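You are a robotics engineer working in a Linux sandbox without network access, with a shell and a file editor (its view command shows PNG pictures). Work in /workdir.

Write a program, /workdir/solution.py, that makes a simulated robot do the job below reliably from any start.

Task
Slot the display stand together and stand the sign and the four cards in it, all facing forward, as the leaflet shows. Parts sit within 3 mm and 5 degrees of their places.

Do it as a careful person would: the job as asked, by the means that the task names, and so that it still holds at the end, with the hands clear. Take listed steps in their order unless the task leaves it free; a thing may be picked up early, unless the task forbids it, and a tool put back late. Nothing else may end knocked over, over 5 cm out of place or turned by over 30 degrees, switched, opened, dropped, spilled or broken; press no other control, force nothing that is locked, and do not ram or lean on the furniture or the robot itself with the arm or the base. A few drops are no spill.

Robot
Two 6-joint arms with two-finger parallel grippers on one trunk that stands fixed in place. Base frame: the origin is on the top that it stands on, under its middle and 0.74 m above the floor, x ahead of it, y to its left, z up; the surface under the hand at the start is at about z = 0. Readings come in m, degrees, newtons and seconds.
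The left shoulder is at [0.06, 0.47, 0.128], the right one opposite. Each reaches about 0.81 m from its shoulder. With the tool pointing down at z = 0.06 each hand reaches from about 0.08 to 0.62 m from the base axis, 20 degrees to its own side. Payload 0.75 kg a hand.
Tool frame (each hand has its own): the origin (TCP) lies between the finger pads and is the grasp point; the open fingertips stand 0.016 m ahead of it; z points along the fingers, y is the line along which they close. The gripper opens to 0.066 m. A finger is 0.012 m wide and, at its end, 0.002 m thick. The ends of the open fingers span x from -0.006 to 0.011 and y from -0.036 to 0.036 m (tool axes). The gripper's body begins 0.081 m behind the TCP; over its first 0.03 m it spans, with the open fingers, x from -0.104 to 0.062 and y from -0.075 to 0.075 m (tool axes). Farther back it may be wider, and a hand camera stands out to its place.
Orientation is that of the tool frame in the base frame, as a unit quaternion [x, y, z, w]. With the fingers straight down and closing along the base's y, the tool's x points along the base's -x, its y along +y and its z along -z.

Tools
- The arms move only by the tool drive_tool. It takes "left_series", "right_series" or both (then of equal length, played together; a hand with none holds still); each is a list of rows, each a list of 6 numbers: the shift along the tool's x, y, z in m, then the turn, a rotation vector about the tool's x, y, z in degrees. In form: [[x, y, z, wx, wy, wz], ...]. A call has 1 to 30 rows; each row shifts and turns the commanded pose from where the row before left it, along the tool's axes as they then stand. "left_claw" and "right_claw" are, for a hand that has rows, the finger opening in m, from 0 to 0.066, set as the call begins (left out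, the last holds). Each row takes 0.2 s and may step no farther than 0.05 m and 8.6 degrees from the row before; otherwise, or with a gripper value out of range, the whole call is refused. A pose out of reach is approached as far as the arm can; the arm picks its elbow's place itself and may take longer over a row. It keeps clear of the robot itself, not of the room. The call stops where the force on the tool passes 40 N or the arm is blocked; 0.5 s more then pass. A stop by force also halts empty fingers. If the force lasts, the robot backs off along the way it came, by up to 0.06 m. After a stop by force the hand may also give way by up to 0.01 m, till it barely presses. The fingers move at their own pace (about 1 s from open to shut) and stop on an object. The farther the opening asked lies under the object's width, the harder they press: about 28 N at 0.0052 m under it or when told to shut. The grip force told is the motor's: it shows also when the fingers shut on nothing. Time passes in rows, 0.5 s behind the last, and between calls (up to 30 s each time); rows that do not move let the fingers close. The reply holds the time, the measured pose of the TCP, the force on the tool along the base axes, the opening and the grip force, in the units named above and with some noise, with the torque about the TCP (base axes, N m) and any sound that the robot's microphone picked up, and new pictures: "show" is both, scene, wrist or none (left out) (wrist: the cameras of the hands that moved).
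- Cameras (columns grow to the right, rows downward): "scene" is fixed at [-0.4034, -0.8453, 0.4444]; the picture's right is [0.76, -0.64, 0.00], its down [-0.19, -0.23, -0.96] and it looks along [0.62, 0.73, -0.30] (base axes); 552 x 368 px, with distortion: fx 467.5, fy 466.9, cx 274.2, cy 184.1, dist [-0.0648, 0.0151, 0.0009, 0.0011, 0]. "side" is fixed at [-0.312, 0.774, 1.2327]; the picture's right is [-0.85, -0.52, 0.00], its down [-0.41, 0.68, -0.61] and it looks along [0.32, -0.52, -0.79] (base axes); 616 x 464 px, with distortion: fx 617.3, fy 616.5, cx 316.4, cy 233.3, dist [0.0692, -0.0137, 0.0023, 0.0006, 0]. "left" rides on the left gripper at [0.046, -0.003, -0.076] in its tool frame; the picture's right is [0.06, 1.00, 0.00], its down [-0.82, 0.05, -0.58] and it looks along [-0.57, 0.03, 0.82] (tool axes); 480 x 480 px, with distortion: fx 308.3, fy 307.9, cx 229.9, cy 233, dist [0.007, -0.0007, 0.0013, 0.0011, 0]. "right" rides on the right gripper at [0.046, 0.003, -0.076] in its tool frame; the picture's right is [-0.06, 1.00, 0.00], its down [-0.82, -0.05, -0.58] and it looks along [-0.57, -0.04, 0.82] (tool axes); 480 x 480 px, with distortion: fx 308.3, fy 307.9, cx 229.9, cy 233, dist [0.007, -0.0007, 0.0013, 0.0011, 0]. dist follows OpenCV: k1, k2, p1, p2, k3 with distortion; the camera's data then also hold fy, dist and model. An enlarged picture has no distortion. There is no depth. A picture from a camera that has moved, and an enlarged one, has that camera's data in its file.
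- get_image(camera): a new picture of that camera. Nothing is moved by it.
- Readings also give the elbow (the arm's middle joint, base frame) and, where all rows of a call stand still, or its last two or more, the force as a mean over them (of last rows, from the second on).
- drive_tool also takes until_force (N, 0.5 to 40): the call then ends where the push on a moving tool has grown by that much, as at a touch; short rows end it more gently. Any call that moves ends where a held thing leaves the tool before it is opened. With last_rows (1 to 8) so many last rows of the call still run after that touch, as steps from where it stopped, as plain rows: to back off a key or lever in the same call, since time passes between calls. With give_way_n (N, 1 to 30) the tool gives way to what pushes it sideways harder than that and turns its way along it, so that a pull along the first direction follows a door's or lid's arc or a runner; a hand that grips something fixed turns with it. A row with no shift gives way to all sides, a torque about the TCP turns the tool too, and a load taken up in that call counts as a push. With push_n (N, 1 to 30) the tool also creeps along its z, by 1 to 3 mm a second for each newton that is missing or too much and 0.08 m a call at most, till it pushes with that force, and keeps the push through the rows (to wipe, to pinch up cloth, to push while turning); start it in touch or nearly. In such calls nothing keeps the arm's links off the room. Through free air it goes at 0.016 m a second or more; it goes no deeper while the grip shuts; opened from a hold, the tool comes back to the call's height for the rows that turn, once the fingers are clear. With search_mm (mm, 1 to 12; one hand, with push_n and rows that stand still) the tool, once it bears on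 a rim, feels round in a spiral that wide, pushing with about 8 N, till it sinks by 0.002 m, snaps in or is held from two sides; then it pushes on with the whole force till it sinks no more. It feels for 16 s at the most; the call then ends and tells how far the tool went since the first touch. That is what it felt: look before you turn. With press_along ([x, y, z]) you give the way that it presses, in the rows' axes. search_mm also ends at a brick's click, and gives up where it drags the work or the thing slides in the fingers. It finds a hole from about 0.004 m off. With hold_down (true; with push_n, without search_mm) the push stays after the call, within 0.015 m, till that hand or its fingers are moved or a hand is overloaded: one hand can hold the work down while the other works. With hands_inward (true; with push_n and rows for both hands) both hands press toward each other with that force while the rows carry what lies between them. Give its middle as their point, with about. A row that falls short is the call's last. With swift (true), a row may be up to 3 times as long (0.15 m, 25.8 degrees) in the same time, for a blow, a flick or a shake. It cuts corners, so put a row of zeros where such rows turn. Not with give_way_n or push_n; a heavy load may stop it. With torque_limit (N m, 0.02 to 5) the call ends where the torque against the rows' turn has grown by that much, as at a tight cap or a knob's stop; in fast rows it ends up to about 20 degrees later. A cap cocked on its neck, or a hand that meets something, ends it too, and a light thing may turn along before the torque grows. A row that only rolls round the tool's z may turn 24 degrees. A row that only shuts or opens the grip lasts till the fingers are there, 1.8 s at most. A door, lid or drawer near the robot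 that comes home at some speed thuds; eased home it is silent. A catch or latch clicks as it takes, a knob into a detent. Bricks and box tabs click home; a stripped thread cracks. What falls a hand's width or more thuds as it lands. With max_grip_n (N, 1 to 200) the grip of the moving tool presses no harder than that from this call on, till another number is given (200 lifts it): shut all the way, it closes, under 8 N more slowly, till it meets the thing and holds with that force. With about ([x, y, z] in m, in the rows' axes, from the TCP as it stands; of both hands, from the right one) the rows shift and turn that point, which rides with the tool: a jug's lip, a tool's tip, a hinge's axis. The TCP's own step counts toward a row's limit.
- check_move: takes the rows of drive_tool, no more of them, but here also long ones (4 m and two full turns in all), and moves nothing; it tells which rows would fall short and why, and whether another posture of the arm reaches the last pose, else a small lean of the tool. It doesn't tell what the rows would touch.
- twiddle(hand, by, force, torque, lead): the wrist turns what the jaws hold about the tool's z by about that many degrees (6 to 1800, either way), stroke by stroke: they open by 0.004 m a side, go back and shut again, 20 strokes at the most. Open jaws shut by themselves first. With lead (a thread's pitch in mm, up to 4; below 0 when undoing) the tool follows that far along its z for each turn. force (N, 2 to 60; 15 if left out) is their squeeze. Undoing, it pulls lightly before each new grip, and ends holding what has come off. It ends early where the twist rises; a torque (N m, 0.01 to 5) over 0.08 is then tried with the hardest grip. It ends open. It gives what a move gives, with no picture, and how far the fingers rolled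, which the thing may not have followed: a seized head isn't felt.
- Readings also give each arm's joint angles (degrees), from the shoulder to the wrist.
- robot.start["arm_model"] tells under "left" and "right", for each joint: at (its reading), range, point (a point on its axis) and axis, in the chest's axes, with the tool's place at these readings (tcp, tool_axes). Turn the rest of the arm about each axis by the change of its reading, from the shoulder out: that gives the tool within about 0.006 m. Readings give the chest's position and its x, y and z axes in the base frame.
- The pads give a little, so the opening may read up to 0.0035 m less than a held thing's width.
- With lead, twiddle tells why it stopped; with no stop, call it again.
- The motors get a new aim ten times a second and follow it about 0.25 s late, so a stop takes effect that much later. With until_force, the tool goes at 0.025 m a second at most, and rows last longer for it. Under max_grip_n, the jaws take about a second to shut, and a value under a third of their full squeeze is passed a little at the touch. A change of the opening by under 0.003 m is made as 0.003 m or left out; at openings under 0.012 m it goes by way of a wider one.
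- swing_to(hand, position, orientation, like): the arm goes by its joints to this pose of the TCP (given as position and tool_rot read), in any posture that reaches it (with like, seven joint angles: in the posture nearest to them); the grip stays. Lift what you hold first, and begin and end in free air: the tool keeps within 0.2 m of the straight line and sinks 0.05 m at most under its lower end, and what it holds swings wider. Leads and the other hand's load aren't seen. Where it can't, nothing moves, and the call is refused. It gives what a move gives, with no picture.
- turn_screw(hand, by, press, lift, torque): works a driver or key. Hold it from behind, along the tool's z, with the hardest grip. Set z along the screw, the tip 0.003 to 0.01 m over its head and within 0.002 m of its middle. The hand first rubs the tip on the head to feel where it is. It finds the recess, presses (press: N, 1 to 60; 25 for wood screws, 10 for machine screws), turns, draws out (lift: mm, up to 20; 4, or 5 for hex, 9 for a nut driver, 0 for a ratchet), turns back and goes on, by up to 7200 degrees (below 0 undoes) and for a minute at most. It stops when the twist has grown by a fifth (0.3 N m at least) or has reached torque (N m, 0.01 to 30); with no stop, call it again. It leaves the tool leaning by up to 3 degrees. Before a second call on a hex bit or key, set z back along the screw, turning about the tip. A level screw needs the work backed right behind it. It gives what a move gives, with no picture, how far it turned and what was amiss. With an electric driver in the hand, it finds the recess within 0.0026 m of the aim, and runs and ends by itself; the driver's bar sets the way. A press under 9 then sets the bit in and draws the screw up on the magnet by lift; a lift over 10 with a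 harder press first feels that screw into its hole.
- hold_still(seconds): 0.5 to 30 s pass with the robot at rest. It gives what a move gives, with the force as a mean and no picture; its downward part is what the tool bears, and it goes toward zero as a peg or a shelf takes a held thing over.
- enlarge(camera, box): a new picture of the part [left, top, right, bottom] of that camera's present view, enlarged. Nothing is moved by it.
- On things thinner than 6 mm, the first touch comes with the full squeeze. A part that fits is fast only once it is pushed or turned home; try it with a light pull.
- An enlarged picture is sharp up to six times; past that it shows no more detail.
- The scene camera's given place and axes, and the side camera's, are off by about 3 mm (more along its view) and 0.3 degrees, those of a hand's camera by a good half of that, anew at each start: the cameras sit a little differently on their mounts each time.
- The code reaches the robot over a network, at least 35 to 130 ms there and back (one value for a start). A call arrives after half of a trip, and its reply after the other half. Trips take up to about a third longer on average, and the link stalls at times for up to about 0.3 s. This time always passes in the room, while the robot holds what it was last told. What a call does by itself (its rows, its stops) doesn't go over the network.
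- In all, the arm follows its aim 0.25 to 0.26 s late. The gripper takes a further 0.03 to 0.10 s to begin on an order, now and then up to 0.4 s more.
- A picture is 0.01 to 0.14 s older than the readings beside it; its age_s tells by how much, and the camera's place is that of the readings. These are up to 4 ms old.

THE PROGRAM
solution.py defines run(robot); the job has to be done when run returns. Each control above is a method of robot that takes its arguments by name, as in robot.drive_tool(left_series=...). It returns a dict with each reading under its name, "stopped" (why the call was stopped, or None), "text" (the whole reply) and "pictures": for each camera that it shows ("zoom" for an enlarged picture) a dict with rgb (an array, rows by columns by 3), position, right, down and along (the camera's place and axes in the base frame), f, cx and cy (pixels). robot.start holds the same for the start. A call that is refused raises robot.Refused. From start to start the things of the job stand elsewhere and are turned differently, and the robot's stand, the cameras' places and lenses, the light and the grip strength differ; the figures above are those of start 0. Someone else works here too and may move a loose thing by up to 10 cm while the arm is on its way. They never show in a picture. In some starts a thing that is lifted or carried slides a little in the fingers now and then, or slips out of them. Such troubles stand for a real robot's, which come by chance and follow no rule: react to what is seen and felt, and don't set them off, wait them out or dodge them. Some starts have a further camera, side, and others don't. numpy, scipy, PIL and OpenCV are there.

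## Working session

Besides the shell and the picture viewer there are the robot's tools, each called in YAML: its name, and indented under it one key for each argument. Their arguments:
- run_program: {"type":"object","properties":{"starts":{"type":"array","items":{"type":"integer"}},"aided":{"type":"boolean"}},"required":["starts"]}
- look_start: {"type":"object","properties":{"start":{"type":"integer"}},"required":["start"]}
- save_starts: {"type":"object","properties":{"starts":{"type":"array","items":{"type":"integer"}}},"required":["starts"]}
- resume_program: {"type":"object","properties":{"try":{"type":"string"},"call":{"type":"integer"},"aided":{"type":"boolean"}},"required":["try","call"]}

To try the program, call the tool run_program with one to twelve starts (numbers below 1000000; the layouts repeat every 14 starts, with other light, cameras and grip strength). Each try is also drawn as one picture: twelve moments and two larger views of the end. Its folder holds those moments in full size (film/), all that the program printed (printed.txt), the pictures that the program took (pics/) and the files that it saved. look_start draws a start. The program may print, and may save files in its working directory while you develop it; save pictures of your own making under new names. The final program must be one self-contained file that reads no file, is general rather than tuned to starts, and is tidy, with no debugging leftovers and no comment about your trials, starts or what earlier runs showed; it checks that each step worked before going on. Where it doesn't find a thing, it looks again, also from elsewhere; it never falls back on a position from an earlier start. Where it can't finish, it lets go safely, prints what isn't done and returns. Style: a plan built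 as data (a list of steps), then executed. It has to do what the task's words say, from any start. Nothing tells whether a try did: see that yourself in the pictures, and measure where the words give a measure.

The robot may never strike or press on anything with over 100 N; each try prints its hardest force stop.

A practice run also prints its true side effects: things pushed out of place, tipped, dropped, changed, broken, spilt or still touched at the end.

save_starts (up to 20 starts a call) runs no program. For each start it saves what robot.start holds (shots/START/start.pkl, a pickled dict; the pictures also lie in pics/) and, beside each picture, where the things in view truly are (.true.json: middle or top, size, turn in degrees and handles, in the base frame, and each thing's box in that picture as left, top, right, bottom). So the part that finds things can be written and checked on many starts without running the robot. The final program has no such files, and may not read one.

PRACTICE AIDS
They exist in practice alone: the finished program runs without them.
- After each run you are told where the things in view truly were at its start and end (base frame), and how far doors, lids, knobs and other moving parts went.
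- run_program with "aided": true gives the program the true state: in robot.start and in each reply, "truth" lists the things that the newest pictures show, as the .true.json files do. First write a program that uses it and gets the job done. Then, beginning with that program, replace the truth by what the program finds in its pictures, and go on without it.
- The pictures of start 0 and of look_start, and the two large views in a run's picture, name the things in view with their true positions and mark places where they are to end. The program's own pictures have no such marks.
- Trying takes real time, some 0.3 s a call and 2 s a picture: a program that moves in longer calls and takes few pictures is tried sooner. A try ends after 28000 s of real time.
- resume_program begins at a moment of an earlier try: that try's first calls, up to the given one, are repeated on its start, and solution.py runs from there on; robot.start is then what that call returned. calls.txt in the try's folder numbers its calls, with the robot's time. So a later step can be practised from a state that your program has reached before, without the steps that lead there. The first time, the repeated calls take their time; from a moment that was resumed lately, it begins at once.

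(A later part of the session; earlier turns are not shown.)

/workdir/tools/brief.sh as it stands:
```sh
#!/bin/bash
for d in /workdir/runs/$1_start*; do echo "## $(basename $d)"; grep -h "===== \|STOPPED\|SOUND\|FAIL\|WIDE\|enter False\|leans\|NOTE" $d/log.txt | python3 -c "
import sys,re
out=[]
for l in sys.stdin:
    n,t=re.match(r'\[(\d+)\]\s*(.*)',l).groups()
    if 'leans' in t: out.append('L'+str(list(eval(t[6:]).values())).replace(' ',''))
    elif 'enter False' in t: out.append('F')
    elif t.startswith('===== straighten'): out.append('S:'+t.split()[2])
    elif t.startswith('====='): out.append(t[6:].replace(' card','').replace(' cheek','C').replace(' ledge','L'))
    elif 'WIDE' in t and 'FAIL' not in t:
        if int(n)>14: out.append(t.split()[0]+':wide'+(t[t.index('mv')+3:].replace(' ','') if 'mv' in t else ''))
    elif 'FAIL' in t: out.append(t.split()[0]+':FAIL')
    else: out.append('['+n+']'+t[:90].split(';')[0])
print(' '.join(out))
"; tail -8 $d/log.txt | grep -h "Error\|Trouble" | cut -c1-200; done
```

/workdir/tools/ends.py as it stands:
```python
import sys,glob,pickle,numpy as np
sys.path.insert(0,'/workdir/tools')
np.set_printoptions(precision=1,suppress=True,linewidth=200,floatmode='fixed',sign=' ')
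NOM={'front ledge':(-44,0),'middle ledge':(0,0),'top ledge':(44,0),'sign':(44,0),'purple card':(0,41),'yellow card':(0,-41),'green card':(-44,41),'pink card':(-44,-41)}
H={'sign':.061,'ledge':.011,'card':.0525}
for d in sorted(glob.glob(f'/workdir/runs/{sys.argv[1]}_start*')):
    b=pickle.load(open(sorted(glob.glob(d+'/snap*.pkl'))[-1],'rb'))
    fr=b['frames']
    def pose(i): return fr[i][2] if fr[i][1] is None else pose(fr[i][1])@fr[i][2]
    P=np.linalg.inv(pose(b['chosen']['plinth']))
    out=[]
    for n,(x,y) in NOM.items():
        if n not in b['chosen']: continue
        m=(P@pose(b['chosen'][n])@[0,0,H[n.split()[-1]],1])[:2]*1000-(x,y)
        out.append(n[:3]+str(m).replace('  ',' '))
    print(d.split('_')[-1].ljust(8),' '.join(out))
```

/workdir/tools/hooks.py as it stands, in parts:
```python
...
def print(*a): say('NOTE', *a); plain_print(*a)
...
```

run_program:
  starts: [104,105,106,107,108,109,110,111,112,113,114,115]

```text
start 104: the program ran to its end; ended at 611 s after 410 calls; force stops 0; side effects: none; picture: runs/032_start104/film.png
truly, at the start (base frame, m): oak plinth middle [0.181, -0.008, 0.01], turned -95.0 degrees; stepped cheek middle [0.202, 0.288, 0.054], turned -83.0 degrees; stepped cheek middle [0.21, 0.219, 0.054], turned -83.0 degrees; slotted ledge middle [-0.005, 0.231, 0.019], turned -82.0 degrees; slotted ledge middle [0.051, 0.234, 0.019], turned -85.0 degrees; slotted ledge middle [0.107, 0.237, 0.019], turned -81.0 degrees; green stall card middle [0.08, -0.312, 0.061], turned -88.0 degrees; pink stall card middle [0.007, -0.208, 0.061], turned -88.0 degrees; purple stall card middle [0.01, -0.314, 0.061], turned -88.0 degrees; yellow stall card middle [0.077, -0.206, 0.061], turned -88.0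 degrees; stall sign middle [0.152, -0.256, 0.069], turned -88.0 degrees; green t-shirt middle [0.304, -0.292, 0.023], its own corners (two of the hem, then the upper outer ends) [[0.215, -0.312, 0.002], [0.285, -0.371, 0.015], [0.359, -0.38, 0.011], [0.269, -0.191, 0.001]], the middle of its top edge [0.411, -0.325, 0.014], 24% lying open; display stand leaflet middle [0.572, -0.135, 0.133], turned -78.0 degrees; lantern post middle [0.305, -0.517, 0.065], turned -90.0 degrees; lantern post middle [0.25, -0.517, 0.065], turned -90.0 degrees; stand parts board middle [0.127, 0.244, 0.01], turned -83.0 degrees
truly, at the end (base frame, m): oak plinth middle [0.181, -0.008, 0.01], turned -95.0 degrees; stepped cheek middle [0.187, 0.052, 0.054], turned -96.0 degrees; stepped cheek middle [0.176, -0.068, 0.054], turned -96.0 degrees; slotted ledge middle [0.226, -0.012, 0.098], turned -95.0 degrees; slotted ledge middle [0.182, -0.008, 0.068], turned -95.0 degrees; slotted ledge middle [0.138, -0.004, 0.038], turned -95.0 degrees; green stall card middle [0.142, 0.037, 0.09], turned -95.0 degrees; pink stall card middle [0.134, -0.044, 0.09], turned -95.0 degrees; purple stall card middle [0.186, 0.033, 0.12], turned -95.0 degrees; yellow stall card middle [0.179, -0.049, 0.12], turned -95.0 degrees; stall sign middle [0.227, -0.013, 0.158], turned -95.0 degrees; stall card rack middle [0.081, -0.259, 0.01], turned -88.0 degrees; stand parts board middle [0.127, 0.244, 0.01], turned -83.0 degrees; green t-shirt middle [0.304, -0.292, 0.023], its own corners (two of the hem, then the upper outer ends) [[0.215, -0.312, 0.002], [0.285, -0.371, 0.015], [0.359, -0.38, 0.011], [0.269, -0.191, 0.001]], the middle of its top edge [0.411, -0.325, 0.014], 24% lying open; lantern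 post middle [0.25, -0.517, 0.065], turned -90.0 degrees; crescent type block middle [0.249, 0.429, 0.02], turned -86.0 degrees
The stand is together, with the sign and the four cards in it.

start 105: the program ran to its end; ended at 641 s after 426 calls; force stops 0; side effects: none; picture: runs/032_start105/film.png
truly, at the start (base frame, m): oak plinth middle [0.165, -0.013, 0.01], turned -89.0 degrees; stepped cheek middle [0.209, 0.27, 0.054], turned -94.0 degrees; stepped cheek middle [0.204, 0.2, 0.054], turned -94.0 degrees; slotted ledge middle [-0.005, 0.253, 0.019], turned -93.0 degrees; slotted ledge middle [0.051, 0.245, 0.019], turned -96.0 degrees; slotted ledge middle [0.107, 0.238, 0.019], turned -92.0 degrees; green stall card middle [0.081, -0.311, 0.061], turned -97.0 degrees; pink stall card middle [0.024, -0.198, 0.061], turned -97.0 degrees; purple stall card middle [0.011, -0.303, 0.061], turned -97.0 degrees; yellow stall card middle [0.094, -0.206, 0.061], turned -97.0 degrees; stall sign middle [0.16, -0.268, 0.069], turned -97.0 degrees; lantern post middle [0.305, -0.517, 0.065], turned -90.0 degrees; lantern post middle [0.25, -0.517, 0.065], turned -90.0 degrees; purple lantern panel middle [0.356, -0.545, 0.057], turned -90.0 degrees; lantern post middle [0.305, -0.573, 0.065], turned -90.0 degrees; green lantern panel middle [0.39, -0.545, 0.057], turned -90.0 degrees
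truly, at the end (base frame, m): oak plinth middle [0.165, -0.012, 0.01], turned -89.0 degrees; stepped cheek middle [0.164, 0.048, 0.054], turned -89.0 degrees; stepped cheek middle [0.166, -0.072, 0.054], turned -89.0 degrees; slotted ledge middle [0.209, -0.012, 0.098], turned -89.0 degrees; slotted ledge middle [0.165, -0.012, 0.068], turned -89.0 degrees; slotted ledge middle [0.121, -0.013, 0.038], turned -89.0 degrees; green stall card middle [0.12, 0.029, 0.09], turned -89.0 degrees; pink stall card middle [0.121, -0.053, 0.09], turned -89.0 degrees; purple stall card middle [0.164, 0.029, 0.12], turned -89.0 degrees; yellow stall card middle [0.166, -0.052, 0.12], turned -89.0 degrees; stall sign middle [0.208, -0.012, 0.158], turned -89.0 degrees; stall card rack middle [0.089, -0.259, 0.01], turned -97.0 degrees; stand parts board middle [0.127, 0.241, 0.01], turned -94.0 degrees; green t-shirt middle [0.304, -0.292, 0.023], its own corners (two of the hem, then the upper outer ends) [[0.215, -0.312, 0.002], [0.285, -0.371, 0.015], [0.359, -0.38, 0.011], [0.269, -0.191, 0.001]], the middle of its top edge [0.411, -0.325, 0.014], 24% lying open; lantern post middle [0.25, -0.517, 0.065], turned -90.0 degrees; lantern post middle [0.305, -0.517, 0.065], turned -90.0 degrees
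The stand is together, with the sign and the four cards in it.

start 106: the program ran to its end; ended at 664 s after 428 calls; force stops 0; side effects: none; picture: runs/032_start106/film.png
truly, at the start (base frame, m): oak plinth middle [0.151, -0.011, 0.01], turned -90.0 degrees; stepped cheek middle [0.196, 0.266, 0.054], turned -91.0 degrees; stepped cheek middle [0.195, 0.196, 0.054], turned -91.0 degrees; slotted ledge middle [-0.016, 0.239, 0.019], turned -90.0 degrees; slotted ledge middle [0.039, 0.234, 0.019], turned -93.0 degrees; slotted ledge middle [0.095, 0.229, 0.019], turned -90.0 degrees; green stall card middle [0.064, -0.301, 0.061], turned -93.0 degrees; pink stall card middle [0.0, -0.191, 0.061], turned -93.0 degrees; purple stall card middle [-0.006, -0.297, 0.061], turned -93.0 degrees; yellow stall card middle [0.07, -0.195, 0.061], turned -93.0 degrees; stall sign middle [0.14, -0.252, 0.069], turned -93.0 degrees; lantern post middle [0.305, -0.517, 0.065], turned -90.0 degrees; lantern post middle [0.25, -0.517, 0.065], turned -90.0 degrees; lantern post middle [0.305, -0.573, 0.065], turned -90.0 degrees; purple lantern panel middle [0.356, -0.545, 0.057], turned -90.0 degrees; letter i type block middle [0.377, 0.495, 0.02], turned -98.0 degrees
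truly, at the end (base frame, m): oak plinth middle [0.151, -0.011, 0.01], turned -90.0 degrees; stepped cheek middle [0.151, 0.048, 0.054], turned -90.0 degrees; stepped cheek middle [0.151, -0.072, 0.054], turned -90.0 degrees; slotted ledge middle [0.195, -0.012, 0.098], turned -90.0 degrees; slotted ledge middle [0.152, -0.012, 0.068], turned -90.0 degrees; slotted ledge middle [0.108, -0.011, 0.038], turned -90.0 degrees; green stall card middle [0.109, 0.03, 0.09], turned -90.0 degrees; pink stall card middle [0.108, -0.053, 0.09], turned -90.0 degrees; purple stall card middle [0.151, 0.03, 0.12], turned -90.0 degrees; yellow stall card middle [0.152, -0.052, 0.12], turned -90.0 degrees; stall sign middle [0.194, -0.012, 0.158], turned -90.0 degrees; stall card rack middle [0.069, -0.248, 0.01], turned -93.0 degrees; stand parts board middle [0.115, 0.233, 0.01], turned -91.0 degrees; green t-shirt middle [0.304, -0.292, 0.023], its own corners (two of the hem, then the upper outer ends) [[0.215, -0.312, 0.002], [0.285, -0.371, 0.015], [0.359, -0.38, 0.011], [0.269, -0.191, 0.001]], the middle of its top edge [0.411, -0.325, 0.014], 24% lying open; lantern post middle [0.25, -0.517, 0.065], turned -90.0 degrees; crescent type block middle [0.249, 0.429, 0.02], turned -86.0 degrees
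The stand is together, with the sign and the four cards in it.

start 107: the program ran to its end; ended at 665 s after 389 calls; force stops 0; side effects: none; picture: runs/032_start107/film.png
truly, at the start (base frame, m): oak plinth middle [0.185, -0.006, 0.01], turned -90.0 degrees; stepped cheek middle [0.195, 0.28, 0.054], turned -85.0 degrees; stepped cheek middle [0.201, 0.21, 0.054], turned -85.0 degrees; slotted ledge middle [-0.014, 0.231, 0.019], turned -84.0 degrees; slotted ledge middle [0.042, 0.232, 0.019], turned -87.0 degrees; slotted ledge middle [0.099, 0.232, 0.019], turned -84.0 degrees; green stall card middle [0.062, -0.303, 0.061], turned -94.0 degrees; pink stall card middle [0.0, -0.192, 0.061], turned -94.0 degrees; purple stall card middle [-0.008, -0.298, 0.061], turned -94.0 degrees; yellow stall card middle [0.07, -0.198, 0.061], turned -94.0 degrees; stall sign middle [0.139, -0.256, 0.069], turned -94.0 degrees; lantern post middle [0.305, -0.517, 0.065], turned -90.0 degrees; lantern post middle [0.25, -0.517, 0.065], turned -90.0 degrees; purple lantern panel middle [0.356, -0.545, 0.057], turned -90.0 degrees; green lantern panel middle [0.39, -0.545, 0.057], turned -90.0 degrees; lantern post middle [0.305, -0.573, 0.065], turned -90.0 degrees
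truly, at the end (base frame, m): oak plinth middle [0.186, -0.005, 0.01], turned -90.0 degrees; stepped cheek middle [0.186, 0.055, 0.054], turned -90.0 degrees; stepped cheek middle [0.186, -0.065, 0.054], turned -90.0 degrees; slotted ledge middle [0.23, -0.005, 0.098], turned -90.0 degrees; slotted ledge middle [0.186, -0.005, 0.068], turned -90.0 degrees; slotted ledge middle [0.143, -0.005, 0.038], turned -90.0 degrees; green stall card middle [0.142, 0.037, 0.09], turned -90.0 degrees; pink stall card middle [0.143, -0.045, 0.09], turned -90.0 degrees; purple stall card middle [0.187, 0.036, 0.12], turned -90.0 degrees; yellow stall card middle [0.187, -0.046, 0.12], turned -90.0 degrees; stall sign middle [0.23, -0.005, 0.158], turned -90.0 degrees; stall card rack middle [0.068, -0.253, 0.01], turned -94.0 degrees; stand parts board middle [0.118, 0.238, 0.01], turned -85.0 degrees; green t-shirt middle [0.304, -0.292, 0.023], its own corners (two of the hem, then the upper outer ends) [[0.215, -0.312, 0.002], [0.285, -0.371, 0.015], [0.359, -0.38, 0.011], [0.269, -0.191, 0.001]], the middle of its top edge [0.411, -0.325, 0.014], 24% lying open; lantern post middle [0.25, -0.517, 0.065], turned -90.0 degrees; crescent type block middle [0.249, 0.429, 0.02], turned -86.0 degrees
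middle ledge, attempt 1: stopped in row 7 (left hand): the held thing left the tool; the commanded pose is now the measured one
The stand is together, with the sign and the four cards in it.

start 108: the program ran to its end; ended at 519 s after 337 calls; force stops 0; side effects: none; picture: runs/032_start108/film.png
truly, at the start (base frame, m): oak plinth middle [0.165, -0.002, 0.01], turned -86.0 degrees; stepped cheek middle [0.212, 0.28, 0.054], turned -88.0 degrees; stepped cheek middle [0.215, 0.21, 0.054], turned -88.0 degrees; slotted ledge middle [0.002, 0.242, 0.019], turned -87.0 degrees; slotted ledge middle [0.058, 0.24, 0.019], turned -90.0 degrees; slotted ledge middle [0.114, 0.238, 0.019], turned -87.0 degrees; green stall card middle [0.097, -0.294, 0.061], turned -89.0 degrees; pink stall card middle [0.024, -0.189, 0.061], turned -89.0 degrees; purple stall card middle [0.027, -0.295, 0.061], turned -89.0 degrees; yellow stall card middle [0.094, -0.188, 0.061], turned -89.0 degrees; stall sign middle [0.169, -0.239, 0.069], turned -89.0 degrees; letter i type block middle [0.377, 0.495, 0.02], turned -98.0 degrees; letter b type block middle [0.377, 0.429, 0.02], turned -96.0 degrees; green t-shirt middle [0.304, -0.292, 0.023], its own corners (two of the hem, then the upper outer ends) [[0.215, -0.312, 0.002], [0.285, -0.371, 0.015], [0.359, -0.38, 0.011], [0.269, -0.191, 0.001]], the middle of its top edge [0.411, -0.325, 0.014], 24% lying open; brass wedge middle [0.441, 0.495, 0.018], turned -95.0 degrees; letter m type block middle [0.313, 0.495, 0.02], turned -87.0 degrees
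truly, at the end (base frame, m): oak plinth middle [0.166, -0.002, 0.01], turned -86.0 degrees; stepped cheek middle [0.161, 0.058, 0.054], turned -86.0 degrees; stepped cheek middle [0.17, -0.062, 0.054], turned -86.0 degrees; slotted ledge middle [0.209, 0.001, 0.098], turned -86.0 degrees; slotted ledge middle [0.166, -0.002, 0.068], turned -86.0 degrees; slotted ledge middle [0.122, -0.005, 0.038], turned -86.0 degrees; green stall card middle [0.119, 0.037, 0.09], turned -85.0 degrees; pink stall card middle [0.125, -0.045, 0.09], turned -86.0 degrees; purple stall card middle [0.163, 0.039, 0.12], turned -86.0 degrees; yellow stall card middle [0.169, -0.043, 0.12], turned -86.0 degrees; stall sign middle [0.21, 0.002, 0.158], turned -86.0 degrees; stall card rack middle [0.096, -0.241, 0.01], turned -89.0 degrees; stand parts board middle [0.134, 0.243, 0.01], turned -88.0 degrees; green t-shirt middle [0.304, -0.292, 0.023], its own corners (two of the hem, then the upper outer ends) [[0.215, -0.312, 0.002], [0.285, -0.371, 0.015], [0.359, -0.38, 0.011], [0.269, -0.191, 0.001]], the middle of its top edge [0.411, -0.325, 0.014], 24% lying open; lantern post middle [0.25, -0.517, 0.065], turned -90.0 degrees; lantern post middle [0.305, -0.517, 0.065], turned -90.0 degrees
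The stand is together, with the sign and the four cards in it.

start 109: the program ran to its end; ended at 640 s after 423 calls; force stops 0; side effects: none; picture: runs/032_start109/film.png
truly, at the start (base frame, m): oak plinth middle [0.186, -0.013, 0.01], turned -87.0 degrees; stepped cheek middle [0.201, 0.275, 0.054], turned -94.0 degrees; stepped cheek middle [0.196, 0.205, 0.054], turned -94.0 degrees; slotted ledge middle [-0.013, 0.26, 0.019], turned -93.0 degrees; slotted ledge middle [0.043, 0.252, 0.019], turned -96.0 degrees; slotted ledge middle [0.099, 0.243, 0.019], turned -93.0 degrees; green stall card middle [0.072, -0.306, 0.061], turned -95.0 degrees; pink stall card middle [0.012, -0.193, 0.061], turned -95.0 degrees; purple stall card middle [0.002, -0.299, 0.061], turned -95.0 degrees; yellow stall card middle [0.082, -0.2, 0.061], turned -95.0 degrees; stall sign middle [0.15, -0.26, 0.069], turned -95.0 degrees; letter i type block middle [0.377, 0.495, 0.02], turned -98.0 degrees; letter b type block middle [0.377, 0.429, 0.02], turned -96.0 degrees; brass wedge middle [0.441, 0.495, 0.018], turned -95.0 degrees; letter m type block middle [0.313, 0.495, 0.02], turned -87.0 degrees; type board middle [0.345, 0.462, 0.004], turned -90.0 degrees
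truly, at the end (base frame, m): oak plinth middle [0.186, -0.012, 0.01], turned -87.0 degrees; stepped cheek middle [0.184, 0.049, 0.054], turned -87.0 degrees; stepped cheek middle [0.19, -0.071, 0.054], turned -87.0 degrees; slotted ledge middle [0.231, -0.009, 0.098], turned -87.0 degrees; slotted ledge middle [0.187, -0.011, 0.068], turned -87.0 degrees; slotted ledge middle [0.142, -0.013, 0.038], turned -87.0 degrees; green stall card middle [0.14, 0.028, 0.09], turned -87.0 degrees; pink stall card middle [0.145, -0.054, 0.09], turned -87.0 degrees; purple stall card middle [0.184, 0.03, 0.12], turned -87.0 degrees; yellow stall card middle [0.19, -0.051, 0.12], turned -87.0 degrees; stall sign middle [0.232, -0.009, 0.158], turned -87.0 degrees; stall card rack middle [0.079, -0.254, 0.01], turned -95.0 degrees; stand parts board middle [0.119, 0.246, 0.01], turned -94.0 degrees; green t-shirt middle [0.304, -0.292, 0.023], its own corners (two of the hem, then the upper outer ends) [[0.215, -0.312, 0.002], [0.285, -0.371, 0.015], [0.359, -0.38, 0.011], [0.269, -0.191, 0.001]], the middle of its top edge [0.411, -0.325, 0.014], 24% lying open; lantern post middle [0.25, -0.517, 0.065], turned -90.0 degrees; crescent type block middle [0.249, 0.429, 0.02], turned -86.0 degrees
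green card, attempt 1: the green card or the stand is not where it should be
The stand is together, with the sign and the four cards in it.

start 110: the program ran to its end; ended at 729 s after 438 calls; force stops 0; side effects: none; picture: runs/032_start110/film.png
truly, at the start (base frame, m): oak plinth middle [0.138, -0.006, 0.01], turned -88.0 degrees; stepped cheek middle [0.205, 0.275, 0.054], turned -88.0 degrees; stepped cheek middle [0.208, 0.205, 0.054], turned -88.0 degrees; slotted ledge middle [-0.006, 0.235, 0.019], turned -87.0 degrees; slotted ledge middle [0.051, 0.234, 0.019], turned -90.0 degrees; slotted ledge middle [0.107, 0.232, 0.019], turned -86.0 degrees; green stall card middle [0.065, -0.299, 0.061], turned -100.0 degrees; pink stall card middle [0.013, -0.183, 0.061], turned -100.0 degrees; purple stall card middle [-0.004, -0.288, 0.061], turned -100.0 degrees; yellow stall card middle [0.082, -0.195, 0.061], turned -100.0 degrees; stall sign middle [0.146, -0.26, 0.069], turned -100.0 degrees; lantern post middle [0.305, -0.517, 0.065], turned -90.0 degrees; lantern post middle [0.25, -0.517, 0.065], turned -90.0 degrees; letter i type block middle [0.377, 0.495, 0.02], turned -98.0 degrees; letter b type block middle [0.377, 0.429, 0.02], turned -96.0 degrees; brass wedge middle [0.441, 0.495, 0.018], turned -95.0 degrees
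truly, at the end (base frame, m): oak plinth middle [0.138, -0.005, 0.01], turned -87.0 degrees; stepped cheek middle [0.135, 0.055, 0.054], turned -88.0 degrees; stepped cheek middle [0.14, -0.065, 0.054], turned -88.0 degrees; slotted ledge middle [0.182, -0.003, 0.098], turned -87.0 degrees; slotted ledge middle [0.137, -0.005, 0.068], turned -87.0 degrees; slotted ledge middle [0.093, -0.007, 0.038], turned -87.0 degrees; green stall card middle [0.091, 0.034, 0.09], turned -87.0 degrees; pink stall card middle [0.095, -0.048, 0.09], turned -87.0 degrees; purple stall card middle [0.136, 0.037, 0.12], turned -87.0 degrees; yellow stall card middle [0.139, -0.045, 0.12], turned -87.0 degrees; stall sign middle [0.183, -0.003, 0.158], turned -87.0 degrees; stall card rack middle [0.073, -0.249, 0.01], turned -99.0 degrees; stand parts board middle [0.126, 0.238, 0.01], turned -87.0 degrees; green t-shirt middle [0.304, -0.292, 0.023], its own corners (two of the hem, then the upper outer ends) [[0.215, -0.312, 0.002], [0.285, -0.371, 0.015], [0.359, -0.38, 0.011], [0.269, -0.191, 0.001]], the middle of its top edge [0.411, -0.325, 0.014], 24% lying open; lantern post middle [0.25, -0.517, 0.065], turned -90.0 degrees; crescent type block middle [0.249, 0.429, 0.02], turned -86.0 degrees
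middle ledge, attempt 1: the middle ledge is not where it was
The stand is together, with the sign and the four cards in it.

start 111: the program ran to its end; ended at 569 s after 370 calls; force stops 0; side effects: none; picture: runs/032_start111/film.png
truly, at the start (base frame, m): oak plinth middle [0.197, 0.001, 0.01], turned -83.0 degrees; stepped cheek middle [0.198, 0.288, 0.054], turned -90.0 degrees; stepped cheek middle [0.198, 0.218, 0.054], turned -90.0 degrees; slotted ledge middle [-0.014, 0.259, 0.019], turned -89.0 degrees; slotted ledge middle [0.042, 0.254, 0.019], turned -92.0 degrees; slotted ledge middle [0.098, 0.25, 0.019], turned -89.0 degrees; green stall card middle [0.088, -0.299, 0.061], turned -88.0 degrees; pink stall card middle [0.015, -0.195, 0.061], turned -88.0 degrees; purple stall card middle [0.018, -0.301, 0.061], turned -88.0 degrees; yellow stall card middle [0.085, -0.193, 0.061], turned -88.0 degrees; stall sign middle [0.16, -0.244, 0.069], turned -88.0 degrees; green t-shirt middle [0.304, -0.292, 0.023], its own corners (two of the hem, then the upper outer ends) [[0.215, -0.312, 0.002], [0.285, -0.371, 0.015], [0.359, -0.38, 0.011], [0.269, -0.191, 0.001]], the middle of its top edge [0.411, -0.325, 0.014], 24% lying open; lantern post middle [0.305, -0.517, 0.065], turned -90.0 degrees; lantern post middle [0.25, -0.517, 0.065], turned -90.0 degrees; display stand leaflet middle [0.505, 0.13, 0.133], turned -91.0 degrees; purple lantern panel middle [0.356, -0.545, 0.057], turned -90.0 degrees
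truly, at the end (base frame, m): oak plinth middle [0.197, 0.001, 0.01], turned -83.0 degrees; stepped cheek middle [0.19, 0.061, 0.054], turned -83.0 degrees; stepped cheek middle [0.204, -0.058, 0.054], turned -83.0 degrees; slotted ledge middle [0.241, 0.007, 0.098], turned -84.0 degrees; slotted ledge middle [0.197, 0.001, 0.068], turned -83.0 degrees; slotted ledge middle [0.154, -0.004, 0.038], turned -83.0 degrees; green stall card middle [0.148, 0.038, 0.09], turned -83.0 degrees; pink stall card middle [0.158, -0.044, 0.09], turned -83.0 degrees; purple stall card middle [0.193, 0.043, 0.12], turned -83.0 degrees; yellow stall card middle [0.202, -0.039, 0.12], turned -83.0 degrees; stall sign middle [0.242, 0.007, 0.158], turned -84.0 degrees; stall card rack middle [0.089, -0.246, 0.01], turned -88.0 degrees; stand parts board middle [0.118, 0.254, 0.01], turned -90.0 degrees; green t-shirt middle [0.304, -0.292, 0.023], its own corners (two of the hem, then the upper outer ends) [[0.215, -0.312, 0.002], [0.285, -0.371, 0.015], [0.359, -0.38, 0.011], [0.269, -0.191, 0.001]], the middle of its top edge [0.411, -0.325, 0.014], 24% lying open; lantern post middle [0.25, -0.517, 0.065], turned -90.0 degrees; crescent type block middle [0.249, 0.429, 0.02], turned -86.0 degrees
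The stand is together, with the sign and the four cards in it.

start 112: the program ran to its end; ended at 544 s after 341 calls; force stops 0; side effects: none; picture: runs/032_start112/film.png
truly, at the start (base frame, m): oak plinth middle [0.183, -0.013, 0.01], turned -104.0 degrees; stepped cheek middle [0.191, 0.271, 0.054], turned -87.0 degrees; stepped cheek middle [0.195, 0.201, 0.054], turned -87.0 degrees; slotted ledge middle [-0.019, 0.23, 0.019], turned -86.0 degrees; slotted ledge middle [0.037, 0.228, 0.019], turned -89.0 degrees; slotted ledge middle [0.093, 0.227, 0.019], turned -86.0 degrees; green stall card middle [0.077, -0.311, 0.061], turned -96.0 degrees; pink stall card middle [0.019, -0.198, 0.061], turned -96.0 degrees; purple stall card middle [0.008, -0.304, 0.061], turned -96.0 degrees; yellow stall card middle [0.089, -0.206, 0.061], turned -96.0 degrees; stall sign middle [0.156, -0.267, 0.069], turned -96.0 degrees; lantern post middle [0.305, -0.517, 0.065], turned -90.0 degrees; green lantern panel middle [0.39, -0.545, 0.057], turned -90.0 degrees; purple lantern panel middle [0.424, -0.545, 0.057], turned -90.0 degrees; purple lantern panel middle [0.356, -0.545, 0.057], turned -90.0 degrees; green lantern panel middle [0.458, -0.545, 0.057], turned -90.0 degrees
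truly, at the end (base frame, m): oak plinth middle [0.183, -0.013, 0.01], turned -104.0 degrees; stepped cheek middle [0.198, 0.045, 0.054], turned -104.0 degrees; stepped cheek middle [0.168, -0.071, 0.054], turned -104.0 degrees; slotted ledge middle [0.226, -0.024, 0.098], turned -104.0 degrees; slotted ledge middle [0.183, -0.013, 0.068], turned -104.0 degrees; slotted ledge middle [0.141, -0.002, 0.038], turned -104.0 degrees; green stall card middle [0.151, 0.038, 0.09], turned -104.0 degrees; pink stall card middle [0.131, -0.042, 0.09], turned -104.0 degrees; purple stall card middle [0.194, 0.026, 0.12], turned -104.0 degrees; yellow stall card middle [0.174, -0.054, 0.12], turned -104.0 degrees; stall sign middle [0.228, -0.025, 0.158], turned -104.0 degrees; stall card rack middle [0.085, -0.261, 0.01], turned -96.0 degrees; stand parts board middle [0.113, 0.233, 0.01], turned -87.0 degrees; green t-shirt middle [0.304, -0.292, 0.023], its own corners (two of the hem, then the upper outer ends) [[0.215, -0.312, 0.002], [0.285, -0.371, 0.015], [0.359, -0.38, 0.011], [0.269, -0.191, 0.001]], the middle of its top edge [0.411, -0.325, 0.014], 24% lying open; lantern post middle [0.25, -0.517, 0.065], turned -90.0 degrees; lantern post middle [0.305, -0.517, 0.065], turned -90.0 degrees
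The stand is together, with the sign and the four cards in it.

start 113: the program ran to its end; ended at 590 s after 384 calls; force stops 0; side effects: none; picture: runs/032_start113/film.png
truly, at the start (base frame, m): oak plinth middle [0.156, -0.006, 0.01], turned -93.0 degrees; stepped cheek middle [0.212, 0.275, 0.054], turned -88.0 degrees; stepped cheek middle [0.215, 0.205, 0.054], turned -88.0 degrees; slotted ledge middle [0.001, 0.236, 0.019], turned -87.0 degrees; slotted ledge middle [0.057, 0.234, 0.019], turned -90.0 degrees; slotted ledge middle [0.113, 0.232, 0.019], turned -86.0 degrees; green stall card middle [0.072, -0.296, 0.061], turned -97.0 degrees; pink stall card middle [0.015, -0.183, 0.061], turned -97.0 degrees; purple stall card middle [0.002, -0.288, 0.061], turned -97.0 degrees; yellow stall card middle [0.084, -0.191, 0.061], turned -97.0 degrees; stall sign middle [0.151, -0.252, 0.069], turned -97.0 degrees; lantern post middle [0.305, -0.517, 0.065], turned -90.0 degrees; green lantern panel middle [0.39, -0.545, 0.057], turned -90.0 degrees; purple lantern panel middle [0.356, -0.545, 0.057], turned -90.0 degrees; purple lantern panel middle [0.424, -0.545, 0.057], turned -90.0 degrees; lantern post middle [0.25, -0.517, 0.065], turned -90.0 degrees
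truly, at the end (base frame, m): oak plinth middle [0.156, -0.005, 0.01], turned -93.0 degrees; stepped cheek middle [0.159, 0.055, 0.054], turned -93.0 degrees; stepped cheek middle [0.154, -0.065, 0.054], turned -93.0 degrees; slotted ledge middle [0.201, -0.007, 0.098], turned -93.0 degrees; slotted ledge middle [0.156, -0.005, 0.068], turned -93.0 degrees; slotted ledge middle [0.112, -0.003, 0.038], turned -93.0 degrees; green stall card middle [0.114, 0.038, 0.09], turned -93.0 degrees; pink stall card middle [0.11, -0.043, 0.09], turned -92.0 degrees; purple stall card middle [0.159, 0.037, 0.12], turned -92.0 degrees; yellow stall card middle [0.154, -0.045, 0.12], turned -93.0 degrees; stall sign middle [0.199, -0.007, 0.158], turned -93.0 degrees; stall card rack middle [0.08, -0.246, 0.01], turned -97.0 degrees; stand parts board middle [0.133, 0.237, 0.01], turned -88.0 degrees; green t-shirt middle [0.304, -0.292, 0.023], its own corners (two of the hem, then the upper outer ends) [[0.215, -0.312, 0.002], [0.285, -0.371, 0.015], [0.359, -0.38, 0.011], [0.269, -0.191, 0.001]], the middle of its top edge [0.411, -0.325, 0.014], 24% lying open; lantern post middle [0.25, -0.517, 0.065], turned -90.0 degrees; crescent type block middle [0.249, 0.429, 0.02], turned -86.0 degrees
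The stand is together, with the sign and the four cards in it.

start 114: the program ran to its end; ended at 656 s after 446 calls; force stops 0; side effects: none; picture: runs/032_start114/film.png
truly, at the start (base frame, m): oak plinth middle [0.14, 0.015, 0.01], turned -96.0 degrees; stepped cheek middle [0.211, 0.293, 0.054], turned -86.0 degrees; stepped cheek middle [0.216, 0.223, 0.054], turned -86.0 degrees; slotted ledge middle [0.002, 0.248, 0.019], turned -85.0 degrees; slotted ledge middle [0.058, 0.247, 0.019], turned -88.0 degrees; slotted ledge middle [0.114, 0.247, 0.019], turned -84.0 degrees; green stall card middle [0.07, -0.305, 0.061], turned -92.0 degrees; pink stall card middle [0.004, -0.197, 0.061], turned -92.0 degrees; purple stall card middle [0.0, -0.303, 0.061], turned -92.0 degrees; yellow stall card middle [0.074, -0.199, 0.061], turned -92.0 degrees; stall sign middle [0.146, -0.255, 0.069], turned -92.0 degrees; green t-shirt middle [0.304, -0.292, 0.023], its own corners (two of the hem, then the upper outer ends) [[0.215, -0.312, 0.002], [0.285, -0.371, 0.015], [0.359, -0.38, 0.011], [0.269, -0.191, 0.001]], the middle of its top edge [0.411, -0.325, 0.014], 24% lying open; display stand leaflet middle [0.56, -0.094, 0.133], turned -91.0 degrees; lantern post middle [0.305, -0.517, 0.065], turned -90.0 degrees; lantern post middle [0.25, -0.517, 0.065], turned -90.0 degrees; stand parts board middle [0.134, 0.253, 0.01], turned -86.0 degrees
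truly, at the end (base frame, m): oak plinth middle [0.14, 0.015, 0.01], turned -96.0 degrees; stepped cheek middle [0.146, 0.074, 0.054], turned -96.0 degrees; stepped cheek middle [0.135, -0.045, 0.054], turned -96.0 degrees; slotted ledge middle [0.184, 0.011, 0.098], turned -96.0 degrees; slotted ledge middle [0.141, 0.014, 0.068], turned -96.0 degrees; slotted ledge middle [0.097, 0.019, 0.038], turned -96.0 degrees; green stall card middle [0.101, 0.06, 0.09], turned -96.0 degrees; pink stall card middle [0.093, -0.022, 0.09], turned -96.0 degrees; purple stall card middle [0.145, 0.055, 0.12], turned -95.0 degrees; yellow stall card middle [0.137, -0.027, 0.12], turned -96.0 degrees; stall sign middle [0.185, 0.012, 0.158], turned -96.0 degrees; stall card rack middle [0.074, -0.252, 0.01], turned -92.0 degrees; stand parts board middle [0.134, 0.253, 0.01], turned -86.0 degrees; green t-shirt middle [0.304, -0.292, 0.023], its own corners (two of the hem, then the upper outer ends) [[0.215, -0.312, 0.002], [0.285, -0.371, 0.015], [0.359, -0.38, 0.011], [0.269, -0.191, 0.001]], the middle of its top edge [0.411, -0.325, 0.014], 24% lying open; lantern post middle [0.25, -0.517, 0.065], turned -90.0 degrees; crescent type block middle [0.249, 0.429, 0.02], turned -86.0 degrees
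sign, attempt 1: the sign does not go in
The stand is together, with the sign and the four cards in it.

start 115: the program ran to its end; ended at 743 s after 473 calls; force stops 0; side effects: none; picture: runs/032_start115/film.png
truly, at the start (base frame, m): oak plinth middle [0.179, 0.002, 0.01], turned -87.0 degrees; stepped cheek middle [0.191, 0.281, 0.054], turned -86.0 degrees; stepped cheek middle [0.196, 0.211, 0.054], turned -86.0 degrees; slotted ledge middle [-0.018, 0.236, 0.019], turned -85.0 degrees; slotted ledge middle [0.038, 0.236, 0.019], turned -88.0 degrees; slotted ledge middle [0.094, 0.235, 0.019], turned -85.0 degrees; green stall card middle [0.072, -0.312, 0.061], turned -93.0 degrees; pink stall card middle [0.007, -0.202, 0.061], turned -93.0 degrees; purple stall card middle [0.002, -0.308, 0.061], turned -93.0 degrees; yellow stall card middle [0.077, -0.206, 0.061], turned -93.0 degrees; stall sign middle [0.148, -0.262, 0.069], turned -93.0 degrees; letter i type block middle [0.377, 0.495, 0.02], turned -98.0 degrees; letter b type block middle [0.377, 0.429, 0.02], turned -96.0 degrees; brass wedge middle [0.441, 0.495, 0.018], turned -95.0 degrees; letter m type block middle [0.313, 0.495, 0.02], turned -87.0 degrees; type board middle [0.345, 0.462, 0.004], turned -90.0 degrees
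truly, at the end (base frame, m): oak plinth middle [0.179, 0.002, 0.01], turned -87.0 degrees; stepped cheek middle [0.176, 0.062, 0.054], turned -87.0 degrees; stepped cheek middle [0.182, -0.058, 0.054], turned -87.0 degrees; slotted ledge middle [0.223, 0.004, 0.098], turned -87.0 degrees; slotted ledge middle [0.18, 0.002, 0.068], turned -87.0 degrees; slotted ledge middle [0.136, 0.0, 0.038], turned -87.0 degrees; green stall card middle [0.133, 0.041, 0.09], turned -87.0 degrees; pink stall card middle [0.138, -0.041, 0.09], turned -87.0 degrees; purple stall card middle [0.177, 0.043, 0.12], turned -87.0 degrees; yellow stall card middle [0.182, -0.038, 0.12], turned -87.0 degrees; stall sign middle [0.224, 0.004, 0.158], turned -87.0 degrees; stall card rack middle [0.076, -0.261, 0.01], turned -92.0 degrees; stand parts board middle [0.114, 0.241, 0.01], turned -86.0 degrees; green t-shirt middle [0.304, -0.292, 0.023], its own corners (two of the hem, then the upper outer ends) [[0.215, -0.312, 0.002], [0.285, -0.371, 0.015], [0.359, -0.38, 0.011], [0.269, -0.191, 0.001]], the middle of its top edge [0.411, -0.325, 0.014], 24% lying open; lantern post middle [0.25, -0.517, 0.065], turned -90.0 degrees; crescent type block middle [0.249, 0.429, 0.02], turned -86.0 degrees
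middle ledge, attempt 1: stopped in row 7 (left hand): the held thing left the tool; the commanded pose is now the measured one
The stand is together, with the sign and the four cards in it.
```

```bash
cd /workdir; cat > scratch/truth.py <<'E'
import sys,numpy as np
np.set_printoptions(precision=1,suppress=True,linewidth=200,floatmode='fixed',sign=' ')
N=[(0,60),(0,-60),(44,0),(0,0),(-44,0),(-44,41),(-44,-41),(0,41),(0,-41),(44,0)]
for line in sys.stdin:
    v=[int(t) for t in line.split()]
    if not v: continue
    k,p,r=v[0],v[1:4],np.reshape(v[4:],(-1,2))
    a=np.radians(p[2]+90);R=np.array([[np.cos(a),-np.sin(a)],[np.sin(a),np.cos(a)]])
    d=np.linalg.norm((r-p[:2])@R-N,axis=1)
    print(k,d,'max %.1f'%d.max())
E
python3 scratch/truth.py <<'E'
104 181 -8 -95 187 52 176 -68 226 -12 182 -8 138 -4 142 37 134 -44 186 33 179 -49 227 -13
105 165 -12 -89 164 48 166 -72 209 -12 165 -12 121 -13 120 29 121 -53 164 29 166 -52 208 -12
106 151 -11 -90 151 48 151 -72 195 -12 152 -12 108 -11 109 30 108 -53 151 30 152 -52 194 -12
107 186 -5 -90 186 55 186 -65 230 -5 186 -5 143 -5 142 37 143 -45 187 36 187 -46 230 -5
108 166 -2 -86 161 58 170 -62 209 1 166 -2 122 -5 119 37 125 -45 163 39 169 -43 210 2
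109 186 -12 -87 184 49 190 -71 231 -9 187 -11 142 -13 140 28 145 -54 184 30 190 -51 232 -9
110 138 -5 -87 135 55 140 -65 182 -3 137 -5 93 -7 91 34 95 -48 136 37 139 -45 183 -3
111 197 1 -83 190 61 204 -58 241 7 197 1 154 -4 148 38 158 -44 193 43 202 -39 242 7
112 183 -13 -104 198 45 168 -71 226 -24 183 -13 141 -2 151 38 131 -42 194 26 174 -54 228 -25
113 156 -5 -93 159 55 154 -65 201 -7 156 -5 112 -3 114 38 110 -43 159 37 154 -45 199 -7
114 140 15 -96 146 74 135 -45 184 11 141 14 97 19 101 60 93 -22 145 55 137 -27 185 12
115 179 2 -87 176 62 182 -58 223 4 180 2 136 0 133 41 138 -41 177 43 182 -38 224 4
E
python3 tools/ends.py 032; tools/brief.sh 032 | cut -c1-700
```

```text
104 [ 0.8  0.3  1.2  1.0  0.8  1.3  1.1  1.4  1.6  2.5] max 2.5
105 [ 0.0  0.0  0.8  0.0  0.2  0.8  1.0  0.3  1.0  1.3] max 1.3
106 [ 1.0  1.0  1.0  1.4  1.0  2.0  1.4  0.0  1.0  1.4] max 2.0
107 [ 0.0  0.0  0.0  0.0  1.0  1.0  1.4  1.0  1.0  0.0] max 1.4
108 [ 0.8  0.2  0.9  0.0  0.1  1.2  1.0  0.2  0.2  0.9] max 1.2
109 [ 1.6  1.3  1.3  1.4  1.3  1.4  1.5  1.1  2.7  2.2] max 2.7
110 [ 0.2  1.1  0.3  1.0  1.1  1.0  1.2  1.1  1.5  1.1] max 1.5
111 [ 0.5  0.6  0.7  0.0  0.8  1.7  1.1  1.6  0.7  1.5] max 1.7
112 [ 0.5  0.5  0.5  0.0  0.8  1.0  0.6  1.3  1.5  2.7] max 2.7
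113 [ 0.2  1.1  1.1  0.0  0.3  0.3  0.6  1.4  1.0  1.0] max 1.4
114 [ 0.7  1.3  0.6  1.4  1.0  0.6  1.3  1.1  1.8  2.0] max 2.0
115 [ 0.2  0.2  0.3  1.0  1.0  0.4  0.8  0.2  1.3  1.1] max 1.3
start104 fro[ 0.6 -0.1] mid[ 0.4 -0.4] top[ 0.4 -0.3] sig[ 1.3 -1.0] pur[-0.1 -0.8] yel[ 0.7 0.0] gre[ 0.4 -0.1] pin[ 0.2 0.2]
start105 fro[-0.1 0.1] mid[-0.5 0.2] top[-0.6 -0.3] sig[-1.9 -0.5] pur[-0.6 0.2] yel[-0.1 1.0] gre[-0.3 0.4] pin[-0.4 0.5]
start106 fro[ 0.6 0.0] mid[ 0.5 -0.1] top[ 0.1 -0.5] sig[-1.2 -1.4] pur[ 0.3 -0.3] yel[ 0.8 -0.1] gre[ 1.7 -0.3] pin[ 0.8 -0.3]
start107 fro[ 0.5 0.0] mid[ 0.4 0.1] top[ 0.1 0.2] sig[-0.5 -0.3] pur[ 0.5 -0.3] yel[ 0.7 0.2] gre[ 0.1 0.4] pin[ 0.6 0.7]
start108 fro[ 0.5 -0.1] mid[ 0.1 -0.0] top[-0.4 -0.1] sig[ 0.0 0.5] pur[ 0.0 0.1] yel[ 0.2 0.3] gre[ 0.4 1.0] pin[ 0.7 0.9]
start109 fro[-0.3 0.3] mid[-0.0 -0.1] top[-0.2 0.2] sig[ 0.6 0.1] pur[ 0.4 -1.1] yel[ 0.5 1.0] gre[-0.6 0.6] pin[-0.1 0.4]
start110 fro[-0.6 0.0] mid[-0.6 0.1] top[ 0.1 -0.5] sig[ 0.8 -0.2] pur[-0.4 0.4] yel[-0.9 0.7] gre[-0.8 0.2] pin[-0.6 0.1]
start111 fro[ 0.0 0.3] mid[ 0.1 0.3] top[-0.3 0.4] sig[ 0.6 0.2] pur[ 0.4 0.3] yel[ 0.5 0.8] gre[ 0.0 0.9] pin[-0.1 0.9]
start112 fro[ 0.7 -0.5] mid[ 0.6 -0.8] top[ 0.2 -0.4] sig[ 1.2 -1.0] pur[ 0.7 -1.6] yel[ 0.7 -0.6] gre[ 0.3 -0.6] pin[ 0.2 0.2]
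start113 fro[-0.0 0.3] mid[-0.1 0.2] top[ 0.3 -0.3] sig[-1.3 -0.1] pur[ 0.3 0.2] yel[-0.2 0.5] gre[-0.0 0.1] pin[-0.2 0.5]
start114 fro[ 0.4 -0.4] mid[ 0.3 -0.5] top[-0.1 0.1] sig[-0.4 0.5] pur[ 0.3 -0.7] yel[ 0.7 -0.8] gre[ 0.5 -0.7] pin[ 0.7 -0.3]
start115 fro[ 0.2 0.3] mid[ 0.4 0.0] top[ 0.2 0.0] sig[ 0.6 -0.7] pur[-0.1 -0.5] yel[ 0.5 1.0] gre[-0.2 0.3] pin[ 0.3 0.5]
## 032_start104
rightC leftC frontL middleL topL sign purple yellow green look51:wide[0.1,-5.7,0.2,-3.7,0.2,0.2] F pink finish look61:wide[-0.3,-0.6,0.9,-0.0,3.8,0.3] L[1.2,5.4,0.4,-0.3,-2.0] S:pink look69:wide[-0.1,-0.7,1.0,-0.1,-0.3,0.3] L[1.1,5.2,0.6,-0.3,1.3] S:pink look78:wide[-0.1,-0.7,0.9,0.0,0.1,0.4] L[1.4,5.4,0.5,-0.3,-0.0] S:purple L[1.3,-0.1,0.6,-0.3,-0.5] [410]NOTE The stand is together, with the sign and the four cards in it.
## 032_start105
rightC leftC frontL middleL topL sign purple look41:wide[0.4,-0.2,0.1,-0.2,-0.1,0.1] yellow look46:wide[-0.1,4.1,1.5,3.2,0.3,0.1] green pink finish look59:wide[-0.1,-0.1,1.0,-0.3,-1.8,-0.2] L[5.3,-4.4,0.5,-0.4,-0.3] S:purple L[5.5,1.4,0.9,-0.5,-0.4] S:purple L[5.5,0.4,0.9,-0.4,-0.4] S:sign L[-0.5,0.4,0.8,-0.5,-0.5] [426]NOTE The stand is together, with the sign and the four cards in it.
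## 032_start106
rightC leftC frontL middleL topL sign look34:wide[0.8,0.7,4.6,-0.4,-0.1,0.3] purple yellow green pink finish L[5.3,4.2,-3.4,-4.0,0.1] S:green L[5.1,4.6,-3.6,0.9,-0.0] S:yellow L[5.3,5.0,0.2,0.8,-0.1] S:purple L[5.3,0.3,0.4,0.9,-0.1] S:sign L[-0.7,0.2,0.4,0.8,-0.2] [428]NOTE The stand is together, with the sign and the four cards in it.
## 032_start107
rightC look9:wide[-0.4,0.3,-3.1,0.0,-0.7,0.1] leftC frontL look21:FAIL look22:wide[0.1,-0.5,0.2,0.1,0.0,-0.0] middleL [119]STOPPED stopped in row 7 (left hand): the held thing left the tool [119]NOTE middle ledge, attempt 1: stopped in row 7 (left hand): the held thing left the tool recover topL sign purple look43:wide[0.9,-1.6,-7.4,-0.5,-0.3,-0.2] yellow green pink finish L[2.3,0.6,0.7,1.4,-0.3] S:green L[2.3,0.7,0.5,-0.2,-0.2] S:sign L[-0.2,0.2,0.6,-0.5,-0.2] [389]NOTE The stand is together, with the sign and the four cards in it.
## 032_start108
rightC look11:wide[0.6,0.2,-0.2,0.3,-0.4,-0.0] leftC frontL middleL topL sign purple look38:wide[2.2,-0.3,0.1,-0.1,-0.4,0.2] yellow green pink finish L[-3.2,0.1,0.2,-0.2,-0.1] S:sign L[0.6,0.2,0.3,-0.2,-0.0] [337]NOTE The stand is together, with the sign and the four cards in it.
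## 032_start109
rightC F leftC frontL middleL topL sign purple look40:wide[-1.7,0.5,2.3,0.1,-0.2,0.2] yellow green look53:FAIL look54:FAIL [302]NOTE green card, attempt 1: the green card or the stand is not where it should be recover FIND plinth look55:FAIL look56:wide[-0.3,-0.3,1.1,-0.4,-0.1,-0.1] pink look64:wide[0.3,5.0,0.1,3.7,0.2,0.0] F look65:wide[-0.3,2.0,-0.1,1.1,-0.1,0.0] finish L[-3.8,0.9,1.4,-0.5,-2.4] S:sign L[1.1,0.9,0.7,-0.6,-3.2] S:pink L[1.1,0.8,0.8,-0.6,-0.2] [423]NOTE The stand is together, with the sign and the four cards in it.
## 032_start110
rightC leftC frontL middleL look23:FAIL [103]NOTE middle ledge, attempt 1: the middle ledge is not where it was recover topL sign purple yellow green pink finish L[-5.1,-3.4,0.1,-0.3,-0.3] S:sign L[2.4,-3.8,-0.2,-0.3,-0.3] S:purple L[2.5,-0.2,-0.0,-0.3,-0.2] S:sign L[-1.5,1.0,0.2,-0.3,-0.2] S:sign look96:wide[0.1,0.4,-1.0,-0.0,-0.8,-0.2] L[1.1,0.2,0.1,-0.4,-0.3] [438]NOTE The stand is together, with the sign and the four cards in it.
## 032_start111
rightC leftC frontL middleL topL sign look33:wide[1.1,-1.1,-0.7,-0.3,-0.1,0.5] purple yellow green pink look53:wide[-2.0,0.4,1.3,0.3,-0.1,0.4] finish L[-4.9,0.1,0.6,-0.3,-0.1] S:sign L[1.2,0.3,0.7,-0.3,-0.3] [370]NOTE The stand is together, with the sign and the four cards in it.
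## 032_start112
rightC leftC frontL middleL topL sign purple yellow green pink finish look62:wide[-0.1,0.9,1.3,0.2,-0.1,0.6] L[1.0,0.1,0.0,-0.1,-0.1] [341]NOTE The stand is together, with the sign and the four cards in it.
## 032_start113
rightC leftC frontL middleL topL sign look33:wide[2.3,1.5,1.2,0.2,-0.1,0.1] purple yellow look46:wide[0.6,-1.0,-0.8,-0.1,0.0,0.0] green pink look53:wide[-1.7,-2.0,-0.2,0.1,-0.0,0.2] finish look59:wide[0.3,0.0,0.7,-0.1,0.5,-0.1] L[-5.3,0.3,0.2,-0.1,-0.3] S:sign L[1.4,0.5,0.3,-0.1,-0.2] S:sign L[-1.0,0.6,0.3,-0.1,-0.2] [384]NOTE The stand is together, with the sign and the four cards in it.
## 032_start114
rightC look9:wide[0.9,-1.0,-7.5,-0.2,-2.6,-0.1] leftC frontL middleL topL sign look36:wide[-0.6,1.1,0.3,0.7,0.3,0.3] F look38:wide[0.1,5.2,0.5,3.1,0.3,0.1] F look39:wide[0.2,0.5,-0.2,0.1,-0.3,-0.1] look40:wide[0.6,5.1,0.7,3.1,-0.2,0.0] F look41:wide[-0.4,0.4,0.1,0.1,-0.1,-0.1] look42:wide[0.2,2.9,0.4,1.8,0.2,-0.0] F [288]NOTE sign, attempt 1: the sign does not go in recover FIND plinth look43:wide[-0.7,-0.7,1.3,-0.1,-0.2,0.3] purple yellow green pink finish L[-0.2,0.5,0.5,0.1,0.1] [446]NOTE The stand is together, with the sign and the four cards in it.
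## 032_start115
rightC leftC frontL middleL [113]STOPPED stopped in row 7 (left hand): the held thing left the tool [113]NOTE middle ledge, attempt 1: stopped in row 7 (left hand): the held thing left the tool recover topL look34:wide[0.4,0.4,-0.6,-0.9,0.1,-0.1] sign look36:wide[2.2,0.8,0.9,-0.2,0.2,0.0] purple yellow look49:wide[1.4,4.0,0.2,3.4,-0.3,-0.0] F look50:wide[-1.2,0.7,0.1,-0.0,0.3,-0.0] look51:wide[0.4,2.8,0.6,2.1,-0.1,-0.1] green pink finish look63:wide[-1.3,-1.7,-0.2,-0.0,3.6,0.1] L[5.5,4.9,0.2,1.6,-0.5] S:green L[5.3,4.8,0.1,-0.3,-0.2] S:purple L[5.4,-0.1,0.5,-0.3,-0.1] S:sign L[-1.4,-0.2,0.5,-0.3,-0.1] S:sign L[0.9,-0.3,0.4,-0.3,-0.1] [473]NOTE The stand is together, with the sign and the fou
```

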